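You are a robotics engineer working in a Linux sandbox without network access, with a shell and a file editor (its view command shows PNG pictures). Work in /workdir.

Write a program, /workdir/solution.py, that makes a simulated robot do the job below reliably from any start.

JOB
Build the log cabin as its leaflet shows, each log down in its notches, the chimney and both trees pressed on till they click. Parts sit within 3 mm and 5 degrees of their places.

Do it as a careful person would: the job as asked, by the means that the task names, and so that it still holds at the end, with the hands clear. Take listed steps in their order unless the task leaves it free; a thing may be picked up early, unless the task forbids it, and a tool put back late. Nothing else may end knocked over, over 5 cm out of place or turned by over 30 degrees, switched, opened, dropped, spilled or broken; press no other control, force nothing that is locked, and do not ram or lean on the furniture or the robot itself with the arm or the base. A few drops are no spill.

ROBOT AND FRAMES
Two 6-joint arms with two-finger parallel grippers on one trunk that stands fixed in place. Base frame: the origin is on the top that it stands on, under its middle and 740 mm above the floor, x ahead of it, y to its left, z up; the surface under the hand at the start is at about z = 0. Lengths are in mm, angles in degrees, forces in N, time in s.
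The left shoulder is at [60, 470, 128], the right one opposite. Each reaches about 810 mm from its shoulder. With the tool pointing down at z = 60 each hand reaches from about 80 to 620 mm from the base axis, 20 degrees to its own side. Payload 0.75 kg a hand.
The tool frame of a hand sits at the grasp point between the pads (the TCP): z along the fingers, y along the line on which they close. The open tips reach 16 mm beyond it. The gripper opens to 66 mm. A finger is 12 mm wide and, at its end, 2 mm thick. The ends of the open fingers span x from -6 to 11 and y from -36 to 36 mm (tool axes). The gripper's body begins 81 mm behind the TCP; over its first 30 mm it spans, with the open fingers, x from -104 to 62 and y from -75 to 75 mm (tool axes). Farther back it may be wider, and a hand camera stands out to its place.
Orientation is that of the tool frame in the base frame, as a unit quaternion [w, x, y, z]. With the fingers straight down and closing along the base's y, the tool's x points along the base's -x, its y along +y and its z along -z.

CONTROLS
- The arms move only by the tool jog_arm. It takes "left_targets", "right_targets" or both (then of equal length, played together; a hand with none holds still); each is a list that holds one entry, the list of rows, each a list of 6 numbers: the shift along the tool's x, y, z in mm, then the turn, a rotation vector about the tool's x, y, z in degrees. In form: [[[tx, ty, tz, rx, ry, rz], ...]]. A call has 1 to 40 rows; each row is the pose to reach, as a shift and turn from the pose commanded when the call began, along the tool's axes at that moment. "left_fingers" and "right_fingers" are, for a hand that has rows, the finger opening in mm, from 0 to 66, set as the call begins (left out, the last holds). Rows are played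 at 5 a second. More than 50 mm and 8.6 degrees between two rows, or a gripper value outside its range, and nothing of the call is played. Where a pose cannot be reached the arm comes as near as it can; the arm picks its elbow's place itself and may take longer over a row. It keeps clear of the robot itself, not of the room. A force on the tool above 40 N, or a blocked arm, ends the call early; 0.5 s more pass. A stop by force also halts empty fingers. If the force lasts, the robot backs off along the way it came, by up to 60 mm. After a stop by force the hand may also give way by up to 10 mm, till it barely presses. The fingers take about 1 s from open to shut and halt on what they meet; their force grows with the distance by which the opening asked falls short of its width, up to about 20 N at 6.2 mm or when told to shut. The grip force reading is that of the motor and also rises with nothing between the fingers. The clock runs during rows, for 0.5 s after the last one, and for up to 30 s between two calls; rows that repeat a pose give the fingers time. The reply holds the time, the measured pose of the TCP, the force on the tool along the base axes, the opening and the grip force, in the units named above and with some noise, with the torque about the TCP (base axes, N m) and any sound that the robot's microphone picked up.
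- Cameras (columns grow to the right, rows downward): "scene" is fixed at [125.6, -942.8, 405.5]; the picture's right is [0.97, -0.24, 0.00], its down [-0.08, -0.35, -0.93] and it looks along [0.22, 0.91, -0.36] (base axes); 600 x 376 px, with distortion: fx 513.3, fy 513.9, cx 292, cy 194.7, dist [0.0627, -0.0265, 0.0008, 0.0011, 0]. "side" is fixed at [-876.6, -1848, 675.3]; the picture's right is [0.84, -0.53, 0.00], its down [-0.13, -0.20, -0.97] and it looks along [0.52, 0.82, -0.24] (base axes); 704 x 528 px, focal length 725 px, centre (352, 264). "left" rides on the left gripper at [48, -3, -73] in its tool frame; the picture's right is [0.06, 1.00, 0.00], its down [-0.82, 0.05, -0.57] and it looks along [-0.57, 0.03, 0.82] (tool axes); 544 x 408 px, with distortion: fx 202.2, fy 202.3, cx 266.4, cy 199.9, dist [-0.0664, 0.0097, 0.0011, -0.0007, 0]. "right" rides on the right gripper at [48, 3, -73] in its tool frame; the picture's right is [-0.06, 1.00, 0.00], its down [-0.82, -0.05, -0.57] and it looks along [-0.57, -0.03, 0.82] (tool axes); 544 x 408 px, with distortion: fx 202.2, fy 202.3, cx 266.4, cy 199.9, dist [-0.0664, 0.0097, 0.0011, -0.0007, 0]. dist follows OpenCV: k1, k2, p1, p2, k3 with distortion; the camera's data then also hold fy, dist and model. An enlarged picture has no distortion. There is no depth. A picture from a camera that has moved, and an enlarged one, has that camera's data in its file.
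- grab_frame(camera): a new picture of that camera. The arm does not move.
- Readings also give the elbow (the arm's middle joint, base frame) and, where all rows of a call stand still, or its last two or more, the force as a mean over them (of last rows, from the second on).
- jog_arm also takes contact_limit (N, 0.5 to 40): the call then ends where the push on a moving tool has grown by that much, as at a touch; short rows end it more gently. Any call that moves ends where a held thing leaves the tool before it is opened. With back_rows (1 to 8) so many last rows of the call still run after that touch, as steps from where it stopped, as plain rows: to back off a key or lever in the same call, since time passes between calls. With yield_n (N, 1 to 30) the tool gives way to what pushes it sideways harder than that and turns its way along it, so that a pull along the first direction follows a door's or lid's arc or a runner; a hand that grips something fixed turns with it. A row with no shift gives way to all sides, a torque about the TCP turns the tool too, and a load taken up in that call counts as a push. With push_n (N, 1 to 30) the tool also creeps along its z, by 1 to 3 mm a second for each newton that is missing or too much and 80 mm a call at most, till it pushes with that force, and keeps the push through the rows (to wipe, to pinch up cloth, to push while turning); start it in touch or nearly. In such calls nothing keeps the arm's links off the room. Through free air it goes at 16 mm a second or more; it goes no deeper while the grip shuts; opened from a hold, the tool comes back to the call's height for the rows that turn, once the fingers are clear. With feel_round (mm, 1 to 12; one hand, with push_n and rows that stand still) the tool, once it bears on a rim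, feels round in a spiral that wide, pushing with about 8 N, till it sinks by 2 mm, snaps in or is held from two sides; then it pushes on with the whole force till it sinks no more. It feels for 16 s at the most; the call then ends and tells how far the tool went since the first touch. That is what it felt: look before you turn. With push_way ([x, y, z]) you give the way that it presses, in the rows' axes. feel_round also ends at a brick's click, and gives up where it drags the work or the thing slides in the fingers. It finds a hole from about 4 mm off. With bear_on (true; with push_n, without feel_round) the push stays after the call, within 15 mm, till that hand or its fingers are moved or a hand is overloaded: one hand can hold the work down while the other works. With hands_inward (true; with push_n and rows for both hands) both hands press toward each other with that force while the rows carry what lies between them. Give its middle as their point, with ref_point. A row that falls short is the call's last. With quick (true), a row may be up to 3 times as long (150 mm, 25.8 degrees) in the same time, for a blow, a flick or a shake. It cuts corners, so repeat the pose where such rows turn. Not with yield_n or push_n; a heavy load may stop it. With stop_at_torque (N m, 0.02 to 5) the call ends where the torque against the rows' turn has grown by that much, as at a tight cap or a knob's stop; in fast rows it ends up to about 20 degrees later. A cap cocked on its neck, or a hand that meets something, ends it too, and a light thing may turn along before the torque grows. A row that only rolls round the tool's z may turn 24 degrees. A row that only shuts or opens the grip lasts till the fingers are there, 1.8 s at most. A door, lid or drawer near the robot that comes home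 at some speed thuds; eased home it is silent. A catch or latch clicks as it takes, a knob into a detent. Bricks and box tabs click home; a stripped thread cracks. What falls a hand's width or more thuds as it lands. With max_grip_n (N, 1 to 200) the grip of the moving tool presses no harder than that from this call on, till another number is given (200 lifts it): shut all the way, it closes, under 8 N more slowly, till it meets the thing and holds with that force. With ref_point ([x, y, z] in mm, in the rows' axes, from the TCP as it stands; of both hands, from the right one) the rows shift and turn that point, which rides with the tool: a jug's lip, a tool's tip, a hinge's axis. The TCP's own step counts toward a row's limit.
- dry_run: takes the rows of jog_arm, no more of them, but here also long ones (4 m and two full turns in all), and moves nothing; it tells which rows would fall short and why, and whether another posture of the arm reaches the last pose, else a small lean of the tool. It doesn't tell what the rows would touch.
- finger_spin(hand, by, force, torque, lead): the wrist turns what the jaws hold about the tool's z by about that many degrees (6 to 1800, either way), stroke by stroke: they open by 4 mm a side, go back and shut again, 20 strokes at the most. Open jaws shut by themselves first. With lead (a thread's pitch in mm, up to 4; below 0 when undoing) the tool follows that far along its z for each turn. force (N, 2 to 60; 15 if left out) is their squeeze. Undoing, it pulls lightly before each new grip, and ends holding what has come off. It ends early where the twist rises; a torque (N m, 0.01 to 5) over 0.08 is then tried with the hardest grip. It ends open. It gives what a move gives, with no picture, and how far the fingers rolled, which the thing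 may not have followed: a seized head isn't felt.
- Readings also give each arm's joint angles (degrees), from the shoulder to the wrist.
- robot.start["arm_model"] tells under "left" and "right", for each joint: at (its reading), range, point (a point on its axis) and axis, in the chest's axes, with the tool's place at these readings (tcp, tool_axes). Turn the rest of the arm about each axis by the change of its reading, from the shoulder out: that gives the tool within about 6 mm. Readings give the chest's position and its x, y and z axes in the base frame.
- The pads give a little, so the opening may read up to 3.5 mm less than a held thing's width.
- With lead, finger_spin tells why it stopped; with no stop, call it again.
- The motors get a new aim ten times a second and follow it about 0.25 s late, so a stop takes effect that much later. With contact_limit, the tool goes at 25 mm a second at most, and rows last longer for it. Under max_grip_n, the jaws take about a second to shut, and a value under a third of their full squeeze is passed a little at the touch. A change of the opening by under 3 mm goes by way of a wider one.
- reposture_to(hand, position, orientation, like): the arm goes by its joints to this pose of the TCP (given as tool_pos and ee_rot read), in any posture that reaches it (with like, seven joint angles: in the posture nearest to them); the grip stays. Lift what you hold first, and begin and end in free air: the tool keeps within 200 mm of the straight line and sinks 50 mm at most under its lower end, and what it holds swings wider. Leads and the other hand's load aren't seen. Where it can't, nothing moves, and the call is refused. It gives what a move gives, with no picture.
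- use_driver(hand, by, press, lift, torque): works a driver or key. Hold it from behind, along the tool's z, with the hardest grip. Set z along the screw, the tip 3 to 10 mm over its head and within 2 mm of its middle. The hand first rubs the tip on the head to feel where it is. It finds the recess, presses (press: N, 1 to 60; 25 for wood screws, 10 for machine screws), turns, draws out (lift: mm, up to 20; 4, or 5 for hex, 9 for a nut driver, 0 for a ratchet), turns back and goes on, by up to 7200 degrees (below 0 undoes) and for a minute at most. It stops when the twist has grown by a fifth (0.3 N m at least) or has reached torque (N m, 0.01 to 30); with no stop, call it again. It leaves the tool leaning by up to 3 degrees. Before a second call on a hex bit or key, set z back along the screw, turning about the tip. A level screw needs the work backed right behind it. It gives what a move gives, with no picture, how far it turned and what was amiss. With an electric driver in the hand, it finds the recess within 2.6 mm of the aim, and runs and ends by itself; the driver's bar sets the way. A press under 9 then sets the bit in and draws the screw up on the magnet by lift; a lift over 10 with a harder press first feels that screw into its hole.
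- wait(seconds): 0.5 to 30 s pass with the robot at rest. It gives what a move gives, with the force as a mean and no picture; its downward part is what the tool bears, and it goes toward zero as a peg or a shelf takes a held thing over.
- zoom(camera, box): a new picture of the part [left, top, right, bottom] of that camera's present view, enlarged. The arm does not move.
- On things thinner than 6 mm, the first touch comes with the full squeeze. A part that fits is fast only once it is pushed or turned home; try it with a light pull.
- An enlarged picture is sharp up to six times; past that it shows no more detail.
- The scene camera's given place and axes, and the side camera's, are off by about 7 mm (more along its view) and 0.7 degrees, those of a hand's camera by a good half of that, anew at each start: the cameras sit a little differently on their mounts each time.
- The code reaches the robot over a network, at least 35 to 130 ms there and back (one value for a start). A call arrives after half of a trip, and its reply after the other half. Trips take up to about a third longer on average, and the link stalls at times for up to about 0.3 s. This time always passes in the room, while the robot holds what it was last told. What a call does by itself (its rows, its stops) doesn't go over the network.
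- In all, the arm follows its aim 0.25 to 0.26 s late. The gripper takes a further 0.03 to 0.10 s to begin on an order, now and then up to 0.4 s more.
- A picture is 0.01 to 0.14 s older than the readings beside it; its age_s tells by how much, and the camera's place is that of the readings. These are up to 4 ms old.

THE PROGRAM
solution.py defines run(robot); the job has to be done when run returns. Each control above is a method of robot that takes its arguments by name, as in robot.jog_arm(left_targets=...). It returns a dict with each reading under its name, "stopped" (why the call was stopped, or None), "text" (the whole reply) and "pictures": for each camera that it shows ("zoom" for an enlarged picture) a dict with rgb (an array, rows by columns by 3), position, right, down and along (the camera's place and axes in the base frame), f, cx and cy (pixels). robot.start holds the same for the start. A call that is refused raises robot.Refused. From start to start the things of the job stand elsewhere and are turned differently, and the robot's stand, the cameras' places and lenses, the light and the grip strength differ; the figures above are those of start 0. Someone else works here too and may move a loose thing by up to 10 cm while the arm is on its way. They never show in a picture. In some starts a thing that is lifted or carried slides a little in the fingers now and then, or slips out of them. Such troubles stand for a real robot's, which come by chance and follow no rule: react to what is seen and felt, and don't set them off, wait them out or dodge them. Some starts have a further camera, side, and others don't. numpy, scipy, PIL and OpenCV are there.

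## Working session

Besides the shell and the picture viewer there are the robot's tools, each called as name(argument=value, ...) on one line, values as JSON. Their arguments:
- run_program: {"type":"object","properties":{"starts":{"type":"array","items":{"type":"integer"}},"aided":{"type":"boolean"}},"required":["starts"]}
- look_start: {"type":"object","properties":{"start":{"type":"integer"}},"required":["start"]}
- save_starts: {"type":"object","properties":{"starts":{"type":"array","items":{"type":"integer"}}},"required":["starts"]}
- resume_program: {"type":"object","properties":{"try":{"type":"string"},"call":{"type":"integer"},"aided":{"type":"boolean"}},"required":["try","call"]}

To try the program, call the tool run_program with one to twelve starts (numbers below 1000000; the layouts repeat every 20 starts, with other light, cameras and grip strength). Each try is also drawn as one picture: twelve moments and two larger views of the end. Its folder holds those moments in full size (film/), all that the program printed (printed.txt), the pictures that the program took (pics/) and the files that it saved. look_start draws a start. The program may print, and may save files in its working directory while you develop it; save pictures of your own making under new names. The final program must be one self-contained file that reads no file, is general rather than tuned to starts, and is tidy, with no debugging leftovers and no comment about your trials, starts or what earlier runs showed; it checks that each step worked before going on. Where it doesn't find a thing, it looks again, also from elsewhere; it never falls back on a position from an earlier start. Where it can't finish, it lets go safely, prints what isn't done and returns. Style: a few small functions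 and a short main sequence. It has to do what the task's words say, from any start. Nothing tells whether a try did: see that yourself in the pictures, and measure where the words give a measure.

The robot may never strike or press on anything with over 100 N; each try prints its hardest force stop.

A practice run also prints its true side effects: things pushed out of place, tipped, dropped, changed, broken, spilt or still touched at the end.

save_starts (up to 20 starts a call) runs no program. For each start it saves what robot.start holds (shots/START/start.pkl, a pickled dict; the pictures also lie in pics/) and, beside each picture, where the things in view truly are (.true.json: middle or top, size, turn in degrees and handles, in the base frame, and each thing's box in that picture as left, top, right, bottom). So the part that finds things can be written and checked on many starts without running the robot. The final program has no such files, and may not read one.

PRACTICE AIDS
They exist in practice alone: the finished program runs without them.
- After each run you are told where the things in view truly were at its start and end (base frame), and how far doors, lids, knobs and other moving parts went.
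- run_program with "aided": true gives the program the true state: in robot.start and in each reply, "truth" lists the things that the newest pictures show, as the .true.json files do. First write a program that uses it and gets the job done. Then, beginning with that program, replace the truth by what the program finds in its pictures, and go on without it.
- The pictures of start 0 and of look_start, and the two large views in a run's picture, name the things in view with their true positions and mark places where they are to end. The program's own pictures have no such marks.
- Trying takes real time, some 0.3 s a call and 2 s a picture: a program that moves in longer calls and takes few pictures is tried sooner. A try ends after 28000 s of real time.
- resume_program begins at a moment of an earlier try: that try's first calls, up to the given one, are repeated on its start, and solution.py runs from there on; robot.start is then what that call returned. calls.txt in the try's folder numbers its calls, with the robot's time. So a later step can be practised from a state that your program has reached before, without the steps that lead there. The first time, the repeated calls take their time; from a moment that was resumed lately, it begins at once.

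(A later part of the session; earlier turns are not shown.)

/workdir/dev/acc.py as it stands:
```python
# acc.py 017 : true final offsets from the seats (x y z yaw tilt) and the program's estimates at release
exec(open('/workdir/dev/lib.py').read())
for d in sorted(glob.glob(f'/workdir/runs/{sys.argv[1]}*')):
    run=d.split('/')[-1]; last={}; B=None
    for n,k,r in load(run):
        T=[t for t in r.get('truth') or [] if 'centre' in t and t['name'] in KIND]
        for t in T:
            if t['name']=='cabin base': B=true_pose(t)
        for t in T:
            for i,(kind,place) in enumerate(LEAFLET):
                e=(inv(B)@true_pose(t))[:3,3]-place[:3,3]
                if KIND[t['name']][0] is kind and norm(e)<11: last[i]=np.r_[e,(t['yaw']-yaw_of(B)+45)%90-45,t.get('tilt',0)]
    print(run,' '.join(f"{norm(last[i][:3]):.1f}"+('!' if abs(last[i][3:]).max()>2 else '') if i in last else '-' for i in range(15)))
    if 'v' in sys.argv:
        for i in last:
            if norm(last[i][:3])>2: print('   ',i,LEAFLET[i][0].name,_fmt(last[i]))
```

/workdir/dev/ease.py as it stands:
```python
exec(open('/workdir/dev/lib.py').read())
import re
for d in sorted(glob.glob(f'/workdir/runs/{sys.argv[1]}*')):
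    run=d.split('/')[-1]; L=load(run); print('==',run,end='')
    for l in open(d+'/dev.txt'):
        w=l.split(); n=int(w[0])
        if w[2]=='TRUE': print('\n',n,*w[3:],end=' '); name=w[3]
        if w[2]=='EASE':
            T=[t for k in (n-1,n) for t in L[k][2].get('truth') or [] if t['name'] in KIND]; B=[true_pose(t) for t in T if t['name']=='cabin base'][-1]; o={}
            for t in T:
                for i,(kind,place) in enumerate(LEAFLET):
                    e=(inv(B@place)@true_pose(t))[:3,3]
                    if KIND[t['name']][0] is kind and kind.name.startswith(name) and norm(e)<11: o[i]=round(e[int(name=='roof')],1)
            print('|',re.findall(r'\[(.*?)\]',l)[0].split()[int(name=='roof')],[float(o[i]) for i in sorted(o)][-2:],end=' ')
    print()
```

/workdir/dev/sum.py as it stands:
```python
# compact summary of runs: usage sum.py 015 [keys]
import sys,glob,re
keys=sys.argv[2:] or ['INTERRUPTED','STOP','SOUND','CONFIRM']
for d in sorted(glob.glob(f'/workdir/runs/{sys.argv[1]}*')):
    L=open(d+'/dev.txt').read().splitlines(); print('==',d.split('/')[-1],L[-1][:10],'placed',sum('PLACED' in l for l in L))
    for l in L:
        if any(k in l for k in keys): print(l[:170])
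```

run_program(starts=[41,42,43,49,50,52,53,54,55,79], aided=true)

```text
start 41: the program ran to its end; ended at 905 s after 640 calls; force stops 0; side effects: none; picture: runs/028_start41/film.png
truly, at the start (base frame, mm): cabin base middle [287.0, 36.0, 15.0], turned -97.0 degrees; long log middle [209.0, 280.0, 21.0], turned -87.0 degrees; long log middle [262.0, 283.0, 21.0], turned -87.0 degrees; short log middle [199.0, 459.0, 21.0], turned -87.0 degrees; short log middle [252.0, 463.0, 21.0], turned -87.0 degrees; long log middle [315.0, 286.0, 21.0], turned -87.0 degrees; long log middle [368.0, 289.0, 21.0], turned -87.0 degrees; short log middle [304.0, 466.0, 21.0], turned -87.0 degrees; short log middle [357.0, 469.0, 21.0], turned -87.0 degrees; long log middle [421.0, 292.0, 21.0], turned -87.0 degrees; long log middle [474.0, 295.0, 21.0], turned -87.0 degrees; gable middle [418.0, 472.0, 37.0], turned -87.0 degrees; gable middle [453.0, -233.0, 37.0], turned -94.0 degrees; ridge pole middle [440.0, -403.0, 16.0], turned -94.0 degrees; cabin door panel middle [315.0, -203.0, 35.0], turned -94.0 degrees; cabin roof middle [316.0, -388.0, 46.0], turned -94.0 degrees
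truly, at the end (base frame, mm): cabin base middle [287.0, 36.0, 15.0], turned -97.0 degrees; long log middle [269.0, 39.0, 30.0], turned -97.0 degrees; long log middle [270.0, 38.0, 53.0], turned -97.0 degrees; short log middle [300.0, -25.0, 65.0], turned -6.0 degrees; short log middle [313.0, 94.0, 65.0], turned -6.0 degrees; long log middle [269.0, 38.0, 77.0], turned -97.0 degrees; long log middle [344.0, 30.0, 77.0], turned -97.0 degrees; short log middle [300.0, -26.0, 42.0], turned -7.0 degrees; short log middle [314.0, 93.0, 42.0], turned -7.0 degrees; long log middle [343.0, 29.0, 30.0], turned -97.0 degrees; long log middle [344.0, 30.0, 53.0], turned -96.0 degrees; gable middle [314.0, 94.0, 105.0], turned -7.0 degrees; gable middle [300.0, -25.0, 105.0], turned 173.0 degrees; ridge pole middle [308.0, 35.0, 126.0], turned -97.0 degrees; cabin door panel middle [249.0, 40.0, 44.0], turned 84.0 degrees; cabin roof middle [307.0, 34.0, 127.0], turned -97.0 degrees
The step with a long log is taken up again: stopped in row 1 (left hand): the held thing left the tool; the commanded pose is now the measured one
The cabin is built.

start 42: the program ran to its end; ended at 857 s after 622 calls; force stops 0; side effects: none; picture: runs/028_start42/film.png
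truly, at the start (base frame, mm): cabin base middle [304.0, 33.0, 15.0], turned -88.0 degrees; long log middle [216.0, 276.0, 21.0], turned -94.0 degrees; long log middle [269.0, 272.0, 21.0], turned -94.0 degrees; short log middle [228.0, 456.0, 21.0], turned -94.0 degrees; short log middle [281.0, 452.0, 21.0], turned -94.0 degrees; long log middle [322.0, 269.0, 21.0], turned -94.0 degrees; long log middle [374.0, 265.0, 21.0], turned -94.0 degrees; short log middle [334.0, 448.0, 21.0], turned -94.0 degrees; short log middle [387.0, 444.0, 21.0], turned -94.0 degrees; long log middle [427.0, 261.0, 21.0], turned -94.0 degrees; long log middle [480.0, 257.0, 21.0], turned -94.0 degrees; gable middle [448.0, 440.0, 37.0], turned -94.0 degrees; gable middle [488.0, -213.0, 37.0], turned -91.0 degrees; ridge pole middle [484.0, -383.0, 16.0], turned -91.0 degrees; cabin door panel middle [349.0, -190.0, 35.0], turned -91.0 degrees; cabin roof middle [360.0, -375.0, 46.0], turned -91.0 degrees
truly, at the end (base frame, mm): cabin base middle [304.0, 33.0, 15.0], turned -88.0 degrees; long log middle [287.0, 33.0, 77.0], turned -88.0 degrees; long log middle [286.0, 33.0, 30.0], turned -88.0 degrees; short log middle [326.0, -26.0, 65.0], turned -177.0 degrees; short log middle [321.0, 93.0, 65.0], turned -178.0 degrees; long log middle [287.0, 32.0, 53.0], turned -88.0 degrees; long log middle [362.0, 36.0, 77.0], turned -88.0 degrees; short log middle [326.0, -26.0, 42.0], turned -179.0 degrees; short log middle [323.0, 93.0, 42.0], turned 2.0 degrees; long log middle [362.0, 35.0, 53.0], turned -88.0 degrees; long log middle [361.0, 36.0, 30.0], turned -88.0 degrees; gable middle [322.0, 95.0, 105.0], turned 2.0 degrees; gable middle [326.0, -25.0, 105.0], turned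 -178.0 degrees; ridge pole middle [324.0, 35.0, 126.0], turned -88.0 degrees; cabin door panel middle [265.0, 32.0, 44.0], turned -88.0 degrees; cabin roof middle [324.0, 33.0, 127.0], turned -88.0 degrees
The cabin is built.

start 43: the program ran to its end; ended at 995 s after 662 calls; force stops 0; side effects: none; picture: runs/028_start43/film.png
truly, at the start (base frame, mm): cabin base middle [336.0, 36.0, 15.0], turned -84.0 degrees; long log middle [230.0, 302.0, 21.0], turned -88.0 degrees; long log middle [283.0, 304.0, 21.0], turned -88.0 degrees; short log middle [224.0, 482.0, 21.0], turned -88.0 degrees; short log middle [277.0, 484.0, 21.0], turned -88.0 degrees; long log middle [336.0, 305.0, 21.0], turned -88.0 degrees; long log middle [389.0, 307.0, 21.0], turned -88.0 degrees; short log middle [330.0, 485.0, 21.0], turned -88.0 degrees; short log middle [383.0, 487.0, 21.0], turned -88.0 degrees; long log middle [442.0, 309.0, 21.0], turned -88.0 degrees; long log middle [495.0, 310.0, 21.0], turned -88.0 degrees; gable middle [444.0, 489.0, 37.0], turned -88.0 degrees; gable middle [476.0, -180.0, 37.0], turned -91.0 degrees; ridge pole middle [474.0, -350.0, 16.0], turned -91.0 degrees; cabin door panel middle [337.0, -158.0, 35.0], turned -91.0 degrees; cabin roof middle [349.0, -344.0, 46.0], turned -91.0 degrees
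truly, at the end (base frame, mm): cabin base middle [336.0, 36.0, 15.0], turned -84.0 degrees; long log middle [318.0, 34.0, 53.0], turned -84.0 degrees; long log middle [319.0, 34.0, 30.0], turned -84.0 degrees; short log middle [362.0, -21.0, 65.0], turned -174.0 degrees; short log middle [349.0, 98.0, 65.0], turned -174.0 degrees; long log middle [319.0, 35.0, 77.0], turned -84.0 degrees; long log middle [394.0, 43.0, 77.0], turned -84.0 degrees; short log middle [362.0, -22.0, 42.0], turned -175.0 degrees; short log middle [350.0, 97.0, 42.0], turned -174.0 degrees; long log middle [393.0, 42.0, 53.0], turned -84.0 degrees; long log middle [393.0, 42.0, 30.0], turned -84.0 degrees; gable middle [350.0, 98.0, 105.0], turned -174.0 degrees; gable middle [362.0, -20.0, 105.0], turned -174.0 degrees; ridge pole middle [356.0, 41.0, 126.0], turned -84.0 degrees; cabin door panel middle [299.0, 32.0, 44.0], turned -84.0 degrees; cabin roof middle [356.0, 40.0, 127.0], turned -84.0 degrees
The cabin is built.

start 49: the program ran to its end; ended at 1064 s after 716 calls; force stops 0; side effects: none; picture: runs/028_start49/film.png
truly, at the start (base frame, mm): cabin base middle [343.0, 44.0, 15.0], turned -91.0 degrees; long log middle [205.0, 268.0, 21.0], turned -89.0 degrees; long log middle [258.0, 268.0, 21.0], turned -89.0 degrees; short log middle [203.0, 448.0, 21.0], turned -89.0 degrees; short log middle [256.0, 448.0, 21.0], turned -89.0 degrees; long log middle [311.0, 269.0, 21.0], turned -89.0 degrees; long log middle [364.0, 269.0, 21.0], turned -89.0 degrees; short log middle [309.0, 449.0, 21.0], turned -89.0 degrees; short log middle [362.0, 449.0, 21.0], turned -89.0 degrees; long log middle [417.0, 270.0, 21.0], turned -89.0 degrees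; long log middle [470.0, 271.0, 21.0], turned -89.0 degrees; gable middle [423.0, 450.0, 37.0], turned -89.0 degrees; gable middle [472.0, -201.0, 37.0], turned -94.0 degrees; ridge pole middle [460.0, -371.0, 16.0], turned -94.0 degrees; cabin door panel middle [333.0, -172.0, 35.0], turned -94.0 degrees; cabin roof middle [336.0, -357.0, 46.0], turned -94.0 degrees
truly, at the end (base frame, mm): cabin base middle [343.0, 44.0, 15.0], turned -91.0 degrees; long log middle [327.0, 44.0, 77.0], turned -91.0 degrees; long log middle [326.0, 44.0, 53.0], turned -90.0 degrees; short log middle [362.0, -15.0, 65.0], turned -1.0 degrees; short log middle [365.0, 105.0, 65.0], turned -1.0 degrees; long log middle [326.0, 45.0, 30.0], turned 89.0 degrees; long log middle [401.0, 44.0, 77.0], turned -91.0 degrees; short log middle [362.0, -16.0, 42.0], turned 180.0 degrees; short log middle [364.0, 104.0, 42.0], turned 0.0 degrees; long log middle [401.0, 45.0, 53.0], turned 89.0 degrees; long log middle [400.0, 43.0, 30.0], turned -91.0 degrees; gable middle [364.0, 104.0, 105.0], turned 0.0 degrees; gable middle [363.0, -16.0, 105.0], turned 179.0 degrees; ridge pole middle [364.0, 43.0, 126.0], turned -91.0 degrees; cabin door panel middle [305.0, 45.0, 44.0], turned 89.0 degrees; cabin roof middle [364.0, 44.0, 127.0], turned -91.0 degrees
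The step with a long log is taken up again: stopped in row 9 (left hand): the held thing left the tool; the commanded pose is now the measured one
The step with a long log is taken up again: stopped in row 10 (left hand): the held thing left the tool; the commanded pose is now the measured one
The step with a long log is taken up again: stopped in row 1 (left hand): the held thing left the tool; the commanded pose is now the measured one
The cabin is built.

start 50: the program ran to its end; ended at 1027 s after 727 calls; force stops 0; side effects: none; picture: runs/028_start50/film.png
truly, at the start (base frame, mm): cabin base middle [308.0, 52.0, 15.0], turned -93.0 degrees; long log middle [207.0, 317.0, 21.0], turned -93.0 degrees; long log middle [260.0, 314.0, 21.0], turned -93.0 degrees; short log middle [216.0, 497.0, 21.0], turned -93.0 degrees; short log middle [269.0, 494.0, 21.0], turned -93.0 degrees; long log middle [313.0, 312.0, 21.0], turned -93.0 degrees; long log middle [366.0, 309.0, 21.0], turned -93.0 degrees; short log middle [322.0, 492.0, 21.0], turned -93.0 degrees; short log middle [375.0, 489.0, 21.0], turned -93.0 degrees; long log middle [419.0, 307.0, 21.0], turned -93.0 degrees; long log middle [472.0, 304.0, 21.0], turned -93.0 degrees; gable middle [436.0, 486.0, 37.0], turned -93.0 degrees; gable middle [490.0, -215.0, 37.0], turned -90.0 degrees; ridge pole middle [491.0, -385.0, 16.0], turned -90.0 degrees; cabin door panel middle [350.0, -196.0, 35.0], turned -90.0 degrees; cabin roof middle [366.0, -380.0, 46.0], turned -90.0 degrees
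truly, at the end (base frame, mm): cabin base middle [308.0, 52.0, 15.0], turned -93.0 degrees; long log middle [291.0, 52.0, 77.0], turned -94.0 degrees; long log middle [291.0, 53.0, 30.0], turned -93.0 degrees; short log middle [325.0, -10.0, 65.0], turned 177.0 degrees; short log middle [332.0, 110.0, 65.0], turned 177.0 degrees; long log middle [291.0, 51.0, 53.0], turned -93.0 degrees; long log middle [365.0, 48.0, 77.0], turned -93.0 degrees; short log middle [326.0, -9.0, 42.0], turned 177.0 degrees; short log middle [332.0, 110.0, 42.0], turned 177.0 degrees; long log middle [365.0, 49.0, 53.0], turned -93.0 degrees; long log middle [366.0, 48.0, 30.0], turned -93.0 degrees; gable middle [332.0, 110.0, 105.0], turned 177.0 degrees; gable middle [325.0, -9.0, 105.0], turned 177.0 degrees; ridge pole middle [329.0, 50.0, 126.0], turned -93.0 degrees; cabin door panel middle [270.0, 54.0, 44.0], turned 87.0 degrees; cabin roof middle [329.0, 51.0, 127.0], turned -93.0 degrees
The step with a tree is taken up again: the arm fell short
The step with a tree is taken up again: the arm fell short
The step with a tree is taken up again: the arm fell short
The cabin is built.

start 52: the program ran to its end; ended at 853 s after 632 calls; force stops 0; side effects: none; picture: runs/028_start52/film.png
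truly, at the start (base frame, mm): cabin base middle [328.0, 31.0, 15.0], turned -88.0 degrees; long log middle [214.0, 267.0, 21.0], turned -92.0 degrees; long log middle [267.0, 265.0, 21.0], turned -92.0 degrees; short log middle [221.0, 447.0, 21.0], turned -92.0 degrees; short log middle [274.0, 445.0, 21.0], turned -92.0 degrees; long log middle [320.0, 263.0, 21.0], turned -92.0 degrees; long log middle [373.0, 261.0, 21.0], turned -92.0 degrees; short log middle [327.0, 443.0, 21.0], turned -92.0 degrees; short log middle [380.0, 441.0, 21.0], turned -92.0 degrees; long log middle [426.0, 259.0, 21.0], turned -92.0 degrees; long log middle [479.0, 256.0, 21.0], turned -92.0 degrees; gable middle [441.0, 438.0, 37.0], turned -92.0 degrees; gable middle [471.0, -245.0, 37.0], turned -100.0 degrees; ridge pole middle [442.0, -413.0, 16.0], turned -100.0 degrees; cabin door panel middle [336.0, -202.0, 35.0], turned -100.0 degrees; cabin roof middle [320.0, -387.0, 46.0], turned -100.0 degrees
truly, at the end (base frame, mm): cabin base middle [328.0, 31.0, 15.0], turned -88.0 degrees; long log middle [311.0, 29.0, 77.0], turned -88.0 degrees; long log middle [311.0, 31.0, 30.0], turned -88.0 degrees; short log middle [351.0, -29.0, 65.0], turned -178.0 degrees; short log middle [345.0, 91.0, 65.0], turned 3.0 degrees; long log middle [310.0, 29.0, 53.0], turned -87.0 degrees; long log middle [386.0, 33.0, 77.0], turned -88.0 degrees; short log middle [350.0, -28.0, 42.0], turned -177.0 degrees; short log middle [345.0, 92.0, 42.0], turned 3.0 degrees; long log middle [386.0, 33.0, 53.0], turned -88.0 degrees; long log middle [386.0, 34.0, 30.0], turned -88.0 degrees; gable middle [346.0, 91.0, 105.0], turned 3.0 degrees; gable middle [351.0, -29.0, 105.0], turned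 -178.0 degrees; ridge pole middle [348.0, 33.0, 126.0], turned -88.0 degrees; cabin door panel middle [290.0, 29.0, 44.0], turned -88.0 degrees; cabin roof middle [348.0, 33.0, 127.0], turned -88.0 degrees
The cabin is built.

start 53: the program ran to its end; ended at 837 s after 608 calls; force stops 0; side effects: none; picture: runs/028_start53/film.png
truly, at the start (base frame, mm): cabin base middle [326.0, 33.0, 15.0], turned -86.0 degrees; long log middle [216.0, 307.0, 21.0], turned -88.0 degrees; long log middle [269.0, 309.0, 21.0], turned -88.0 degrees; short log middle [210.0, 487.0, 21.0], turned -88.0 degrees; short log middle [263.0, 489.0, 21.0], turned -88.0 degrees; long log middle [322.0, 311.0, 21.0], turned -88.0 degrees; long log middle [375.0, 313.0, 21.0], turned -88.0 degrees; short log middle [316.0, 491.0, 21.0], turned -88.0 degrees; short log middle [369.0, 492.0, 21.0], turned -88.0 degrees; long log middle [428.0, 314.0, 21.0], turned -88.0 degrees; long log middle [481.0, 316.0, 21.0], turned -88.0 degrees; gable middle [430.0, 494.0, 37.0], turned -88.0 degrees; gable middle [459.0, -177.0, 37.0], turned -87.0 degrees; ridge pole middle [467.0, -347.0, 16.0], turned -87.0 degrees; cabin door panel middle [318.0, -164.0, 35.0], turned -87.0 degrees; cabin roof middle [342.0, -348.0, 46.0], turned -87.0 degrees
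truly, at the end (base frame, mm): cabin base middle [326.0, 33.0, 15.0], turned -86.0 degrees; long log middle [308.0, 31.0, 53.0], turned -86.0 degrees; long log middle [308.0, 33.0, 30.0], turned -86.0 degrees; short log middle [349.0, -26.0, 65.0], turned -177.0 degrees; short log middle [343.0, 93.0, 65.0], turned -176.0 degrees; long log middle [308.0, 31.0, 77.0], turned -86.0 degrees; long log middle [384.0, 37.0, 77.0], turned -86.0 degrees; short log middle [350.0, -25.0, 42.0], turned -176.0 degrees; short log middle [342.0, 94.0, 42.0], turned -176.0 degrees; long log middle [383.0, 37.0, 53.0], turned -86.0 degrees; long log middle [383.0, 37.0, 30.0], turned -86.0 degrees; gable middle [343.0, 94.0, 105.0], turned 4.0 degrees; gable middle [350.0, -26.0, 105.0], turned -176.0 degrees; ridge pole middle [347.0, 35.0, 126.0], turned -87.0 degrees; cabin door panel middle [288.0, 30.0, 44.0], turned -86.0 degrees; cabin roof middle [347.0, 34.0, 127.0], turned -87.0 degrees
The step with a long log is taken up again: the long log is not where it was
The step with a long log is taken up again: the long log is not where it was
The step with a long log is taken up again: the long log is not where it was
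The cabin is built.

start 54: the program ran to its end; ended at 957 s after 677 calls; force stops 0; side effects: none; picture: runs/028_start54/film.png
truly, at the start (base frame, mm): cabin base middle [365.0, 38.0, 15.0], turned -86.0 degrees; long log middle [225.0, 300.0, 21.0], turned -87.0 degrees; long log middle [278.0, 302.0, 21.0], turned -87.0 degrees; short log middle [217.0, 480.0, 21.0], turned -87.0 degrees; short log middle [270.0, 482.0, 21.0], turned -87.0 degrees; long log middle [331.0, 305.0, 21.0], turned -87.0 degrees; long log middle [384.0, 307.0, 21.0], turned -87.0 degrees; short log middle [323.0, 485.0, 21.0], turned -87.0 degrees; short log middle [376.0, 487.0, 21.0], turned -87.0 degrees; long log middle [437.0, 309.0, 21.0], turned -87.0 degrees; long log middle [490.0, 312.0, 21.0], turned -87.0 degrees; gable middle [437.0, 490.0, 37.0], turned -87.0 degrees; gable middle [470.0, -244.0, 37.0], turned -104.0 degrees; ridge pole middle [430.0, -409.0, 16.0], turned -104.0 degrees; cabin door panel middle [339.0, -191.0, 35.0], turned -104.0 degrees; cabin roof middle [310.0, -375.0, 46.0], turned -104.0 degrees
truly, at the end (base frame, mm): cabin base middle [365.0, 38.0, 15.0], turned -86.0 degrees; long log middle [348.0, 37.0, 77.0], turned -86.0 degrees; long log middle [348.0, 37.0, 30.0], turned -85.0 degrees; short log middle [390.0, -20.0, 65.0], turned -176.0 degrees; short log middle [381.0, 99.0, 65.0], turned -176.0 degrees; long log middle [348.0, 36.0, 53.0], turned -85.0 degrees; long log middle [423.0, 43.0, 77.0], turned -86.0 degrees; short log middle [391.0, -20.0, 42.0], turned -176.0 degrees; short log middle [381.0, 99.0, 42.0], turned -176.0 degrees; long log middle [423.0, 42.0, 53.0], turned -85.0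 degrees; long log middle [423.0, 43.0, 30.0], turned -86.0 degrees; gable middle [382.0, 99.0, 105.0], turned -176.0 degrees; gable middle [390.0, -19.0, 105.0], turned -176.0 degrees; ridge pole middle [387.0, 39.0, 126.0], turned 94.0 degrees; cabin door panel middle [327.0, 36.0, 44.0], turned 95.0 degrees; cabin roof middle [386.0, 41.0, 127.0], turned -86.0 degrees
The cabin is built.

start 55: the program ran to its end; ended at 985 s after 715 calls; force stops 0; side effects: none; picture: runs/028_start55/film.png
truly, at the start (base frame, mm): cabin base middle [298.0, 49.0, 15.0], turned -95.0 degrees; long log middle [227.0, 285.0, 21.0], turned -87.0 degrees; long log middle [280.0, 288.0, 21.0], turned -87.0 degrees; short log middle [218.0, 465.0, 21.0], turned -87.0 degrees; short log middle [271.0, 468.0, 21.0], turned -87.0 degrees; long log middle [333.0, 291.0, 21.0], turned -87.0 degrees; long log middle [386.0, 293.0, 21.0], turned -87.0 degrees; short log middle [324.0, 470.0, 21.0], turned -87.0 degrees; short log middle [377.0, 473.0, 21.0], turned -87.0 degrees; long log middle [439.0, 296.0, 21.0], turned -87.0 degrees; long log middle [492.0, 299.0, 21.0], turned -87.0 degrees; gable middle [438.0, 476.0, 37.0], turned -87.0 degrees; gable middle [467.0, -216.0, 37.0], turned -101.0 degrees; ridge pole middle [434.0, -383.0, 16.0], turned -101.0 degrees; cabin door panel middle [334.0, -169.0, 35.0], turned -101.0 degrees; cabin roof middle [312.0, -354.0, 46.0], turned -101.0 degrees
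truly, at the end (base frame, mm): cabin base middle [298.0, 49.0, 15.0], turned -95.0 degrees; long log middle [280.0, 50.0, 30.0], turned -94.0 degrees; long log middle [280.0, 51.0, 53.0], turned -95.0 degrees; short log middle [313.0, -13.0, 65.0], turned -5.0 degrees; short log middle [323.0, 107.0, 65.0], turned -5.0 degrees; long log middle [281.0, 50.0, 77.0], turned -95.0 degrees; long log middle [355.0, 44.0, 77.0], turned -95.0 degrees; short log middle [313.0, -12.0, 42.0], turned -5.0 degrees; short log middle [322.0, 107.0, 42.0], turned -5.0 degrees; long log middle [355.0, 43.0, 30.0], turned -94.0 degrees; long log middle [355.0, 44.0, 53.0], turned -95.0 degrees; gable middle [323.0, 107.0, 105.0], turned -5.0 degrees; gable middle [313.0, -12.0, 105.0], turned 175.0 degrees; ridge pole middle [317.0, 49.0, 126.0], turned -95.0 degrees; cabin door panel middle [259.0, 52.0, 44.0], turned 85.0 degrees; cabin roof middle [318.0, 47.0, 127.0], turned -95.0 degrees
The cabin is built.

start 79: the program ran to its end; ended at 985 s after 691 calls; force stops 0; side effects: none; picture: runs/028_start79/film.png
truly, at the start (base frame, mm): cabin base middle [359.0, 30.0, 15.0], turned -90.0 degrees; long log middle [223.0, 308.0, 21.0], turned -87.0 degrees; long log middle [276.0, 311.0, 21.0], turned -87.0 degrees; short log middle [212.0, 488.0, 21.0], turned -87.0 degrees; short log middle [265.0, 491.0, 21.0], turned -87.0 degrees; long log middle [329.0, 314.0, 21.0], turned -87.0 degrees; long log middle [382.0, 317.0, 21.0], turned -87.0 degrees; short log middle [318.0, 494.0, 21.0], turned -87.0 degrees; short log middle [371.0, 497.0, 21.0], turned -87.0 degrees; long log middle [435.0, 320.0, 21.0], turned -87.0 degrees; long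 log middle [488.0, 324.0, 21.0], turned -87.0 degrees; gable middle [432.0, 501.0, 37.0], turned -87.0 degrees; gable middle [481.0, -187.0, 37.0], turned -91.0 degrees; ridge pole middle [477.0, -357.0, 16.0], turned -91.0 degrees; cabin door panel middle [341.0, -164.0, 35.0], turned -91.0 degrees; cabin roof middle [352.0, -349.0, 46.0], turned -91.0 degrees
truly, at the end (base frame, mm): cabin base middle [359.0, 30.0, 15.0], turned -90.0 degrees; long log middle [342.0, 31.0, 77.0], turned -90.0 degrees; long log middle [342.0, 30.0, 30.0], turned -90.0 degrees; short log middle [380.0, -30.0, 65.0], turned -180.0 degrees; short log middle [379.0, 90.0, 65.0], turned 180.0 degrees; long log middle [341.0, 29.0, 53.0], turned -90.0 degrees; long log middle [418.0, 29.0, 77.0], turned -90.0 degrees; short log middle [380.0, -30.0, 42.0], turned -180.0 degrees; short log middle [379.0, 89.0, 42.0], turned 180.0 degrees; long log middle [417.0, 30.0, 53.0], turned -90.0 degrees; long log middle [417.0, 30.0, 30.0], turned -90.0 degrees; gable middle [379.0, 90.0, 105.0], turned -180.0 degrees; gable middle [380.0, -30.0, 105.0], turned -180.0 degrees; ridge pole middle [379.0, 31.0, 126.0], turned 90.0 degrees; cabin door panel middle [321.0, 30.0, 44.0], turned -90.0 degrees; cabin roof middle [379.0, 30.0, 127.0], turned -90.0 degrees
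The step with a long log is taken up again: the long log does not sit right
The step with a long log is taken up again: the long log is not where it was
The step with a long log is taken up again: the long log does not sit right
The cabin is built.
```

```bash
cd /workdir && export OMP_NUM_THREADS=1 && python3 dev/acc.py 028 | tail -40 && wc -l src/*.py
```

```text
028_start41 1.1 1.1 0.4 0.6 1.1 0.6 1.5 1.2 1.1 0.7 0.9 1.1 1.8 0.7 0.7
028_start42 1.1 0.8 1.3 0.4 0.7 0.8 1.2 0.5 1.2 0.8 1.4 1.3 1.3 1.1 0.9
028_start43 0.2 0.4 0.9 0.5 0.5 0.8 0.8 0.7 1.3 1.0 0.5 1.6 2.9 0.8 2.0
028_start49 0.5 0.9! 0.5 0.5 2.1! 0.8 1.7 1.4 1.2 1.6 0.4 1.1 1.2 0.3 1.2
028_start50 1.2 0.5 1.3 1.2 0.7 2.0 1.3 1.1 1.1 1.1 1.3 0.3 1.4 0.1 1.1
028_start52 1.1 0.8 1.0 0.4 0.7 1.6 1.2 1.2 0.6 1.5 0.7 1.2 1.3 0.7 1.4
028_start53 0.4 1.3 0.5 0.6 0.6 1.1 1.8 1.3 0.7 1.0 1.3 0.6 1.2 0.4 1.2
028_start54 1.2 0.5 0.5 1.9 0.8 1.0 0.5 1.1 1.2 0.6 1.3 1.7 2.1 0.7 2.0
028_start55 1.0 0.8 1.2 0.7 0.6 0.9 0.4 0.7 0.4 0.7 0.3 0.6 2.0 1.2 0.6
028_start79 0.5 0.5 1.0 1.0 0.7 1.2 0.4 1.1 1.8 1.2 0.2 1.0 1.0 0.0 0.5
  117 src/10_geometry.py
  130 src/15_parts.py
  324 src/20_vision.py
   87 src/25_search.py
  259 src/30_arm.py
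  193 src/40_bench.py
  211 src/50_plan.py
  347 src/60_task.py
 1668 total
```

```bash
cd /workdir && export OMP_NUM_THREADS=1 && python3 dev/sum.py 028 SOUND TRUE | cut -c1-200 | head -90; python3 dev/ease.py 028 | tail -30
```

```text
== 028_start41  638  896  placed 18
 574  775 SOUND heard: snap
 605  837 SOUND heard: snap
 633  887 SOUND heard: snap
== 028_start42  621  854  placed 18
 227  288 TRUE short log 1.35 0.76 left
 553  738 SOUND heard: snap
 583  792 SOUND heard: snap
 616  846 SOUND heard: snap
== 028_start43  661  992  placed 18
 587  855 SOUND heard: snap
 627  932 SOUND heard: snap
 656  984 SOUND heard: snap
== 028_start49  715 1061  placed 18
 652  952 SOUND heard: snap
 682 1007 SOUND heard: snap
 710 1052 SOUND heard: snap
== 028_start50  726 1024  placed 18
 301  381 TRUE short log 1.35 0.21 left
 615  814 SOUND heard: snap
 688  967 SOUND heard: snap
 721 1016 SOUND heard: snap
== 028_start52  631  850  placed 18
 570  743 SOUND heard: snap
 598  795 SOUND heard: snap
 626  842 SOUND heard: snap
== 028_start53  607  833  placed 18
 544  731 SOUND heard: snap
 575  784 SOUND heard: snap
 602  826 SOUND heard: snap
== 028_start54  676  953  placed 18
 261  333 TRUE short log 1.44 0.59 right
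 607  838 SOUND heard: snap
 642  899 SOUND heard: snap
 671  945 SOUND heard: snap
== 028_start55  714  982  placed 18
 623  826 SOUND heard: snap
 669  909 SOUND heard: snap
 709  973 SOUND heard: snap
== 028_start79  690  982  placed 20
 626  875 SOUND heard: snap
 651  920 SOUND heard: snap
 685  974 SOUND heard: snap
== 028_start41
== 028_start42
 227 short log 1.35 0.76 left | -1.67 [-1.9, -0.1] | -1.8 [-1.9, -0.1] | .11 [1.1, -0.1] 
== 028_start43
== 028_start49
== 028_start50
 301 short log 1.35 0.21 left | -1.28 [0.2, -0.1] | -.85 [0.2, -0.1] | .23 [0.2, 0.9] 
== 028_start52
== 028_start53
== 028_start54
 261 short log 1.44 0.59 right | -1.52 [0.2, -0.1] | -1.44 [0.2, -0.1] | -.35 [0.2, 1.9] 
== 028_start55
== 028_start79
```

```bash
cd /workdir && export OMP_NUM_THREADS=1 && python3 dev/acc.py 028 v | grep -A17 -E "start(43|49)" | cut -c1-200; cat dev/acc.py
```

```text
028_start43 0.2 0.4 0.9 0.5 0.5 0.8 0.8 0.7 1.3 1.0 0.5 1.6 2.9 0.8 2.0
    12 ridge pole [-2.88 .41 .00 .00 .00]
028_start49 0.5 0.9! 0.5 0.5 2.1! 0.8 1.7 1.4 1.2 1.6 0.4 1.1 1.2 0.3 1.2
    4 long log [-2.01 .47 -.50 .00 180]
028_start50 1.2 0.5 1.3 1.2 0.7 2.0 1.3 1.1 1.1 1.1 1.3 0.3 1.4 0.1 1.1
    5 long log [1.89 .58 -.50 .00 .00]
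028_start52 1.1 0.8 1.0 0.4 0.7 1.6 1.2 1.2 0.6 1.5 0.7 1.2 1.3 0.7 1.4
028_start53 0.4 1.3 0.5 0.6 0.6 1.1 1.8 1.3 0.7 1.0 1.3 0.6 1.2 0.4 1.2
028_start54 1.2 0.5 0.5 1.9 0.8 1.0 0.5 1.1 1.2 0.6 1.3 1.7 2.1 0.7 2.0
    12 ridge pole [.54 2.02 .00 .00 .00]
028_start55 1.0 0.8 1.2 0.7 0.6 0.9 0.4 0.7 0.4 0.7 0.3 0.6 2.0 1.2 0.6
028_start79 0.5 0.5 1.0 1.0 0.7 1.2 0.4 1.1 1.8 1.2 0.2 1.0 1.0 0.0 0.5
# acc.py 017 : true final offsets from the seats (x y z yaw tilt) and the program's estimates at release
exec(open('/workdir/dev/lib.py').read())
for d in sorted(glob.glob(f'/workdir/runs/{sys.argv[1]}*')):
    run=d.split('/')[-1]; last={}; B=None
    for n,k,r in load(run):
        T=[t for t in r.get('truth') or [] if 'centre' in t and t['name'] in KIND]
        for t in T:
            if t['name']=='cabin base': B=true_pose(t)
        for t in T:
            for i,(kind,place) in enumerate(LEAFLET):
                e=(inv(B)@true_pose(t))[:3,3]-place[:3,3]
                if KIND[t['name']][0] is kind and norm(e)<11: last[i]=np.r_[e,(t['yaw']-yaw_of(B)+45)%90-45,t.get('tilt',0)]
    print(run,' '.join(f"{norm(last[i][:3]):.1f}"+('!' if abs(last[i][3:]).max()>2 else '') if i in last else '-' for i in range(15)))
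    if 'v' in sys.argv:
        for i in last:
            if norm(last[i][:3])>2: print('   ',i,LEAFLET[i][0].name,_fmt(last[i]))
```

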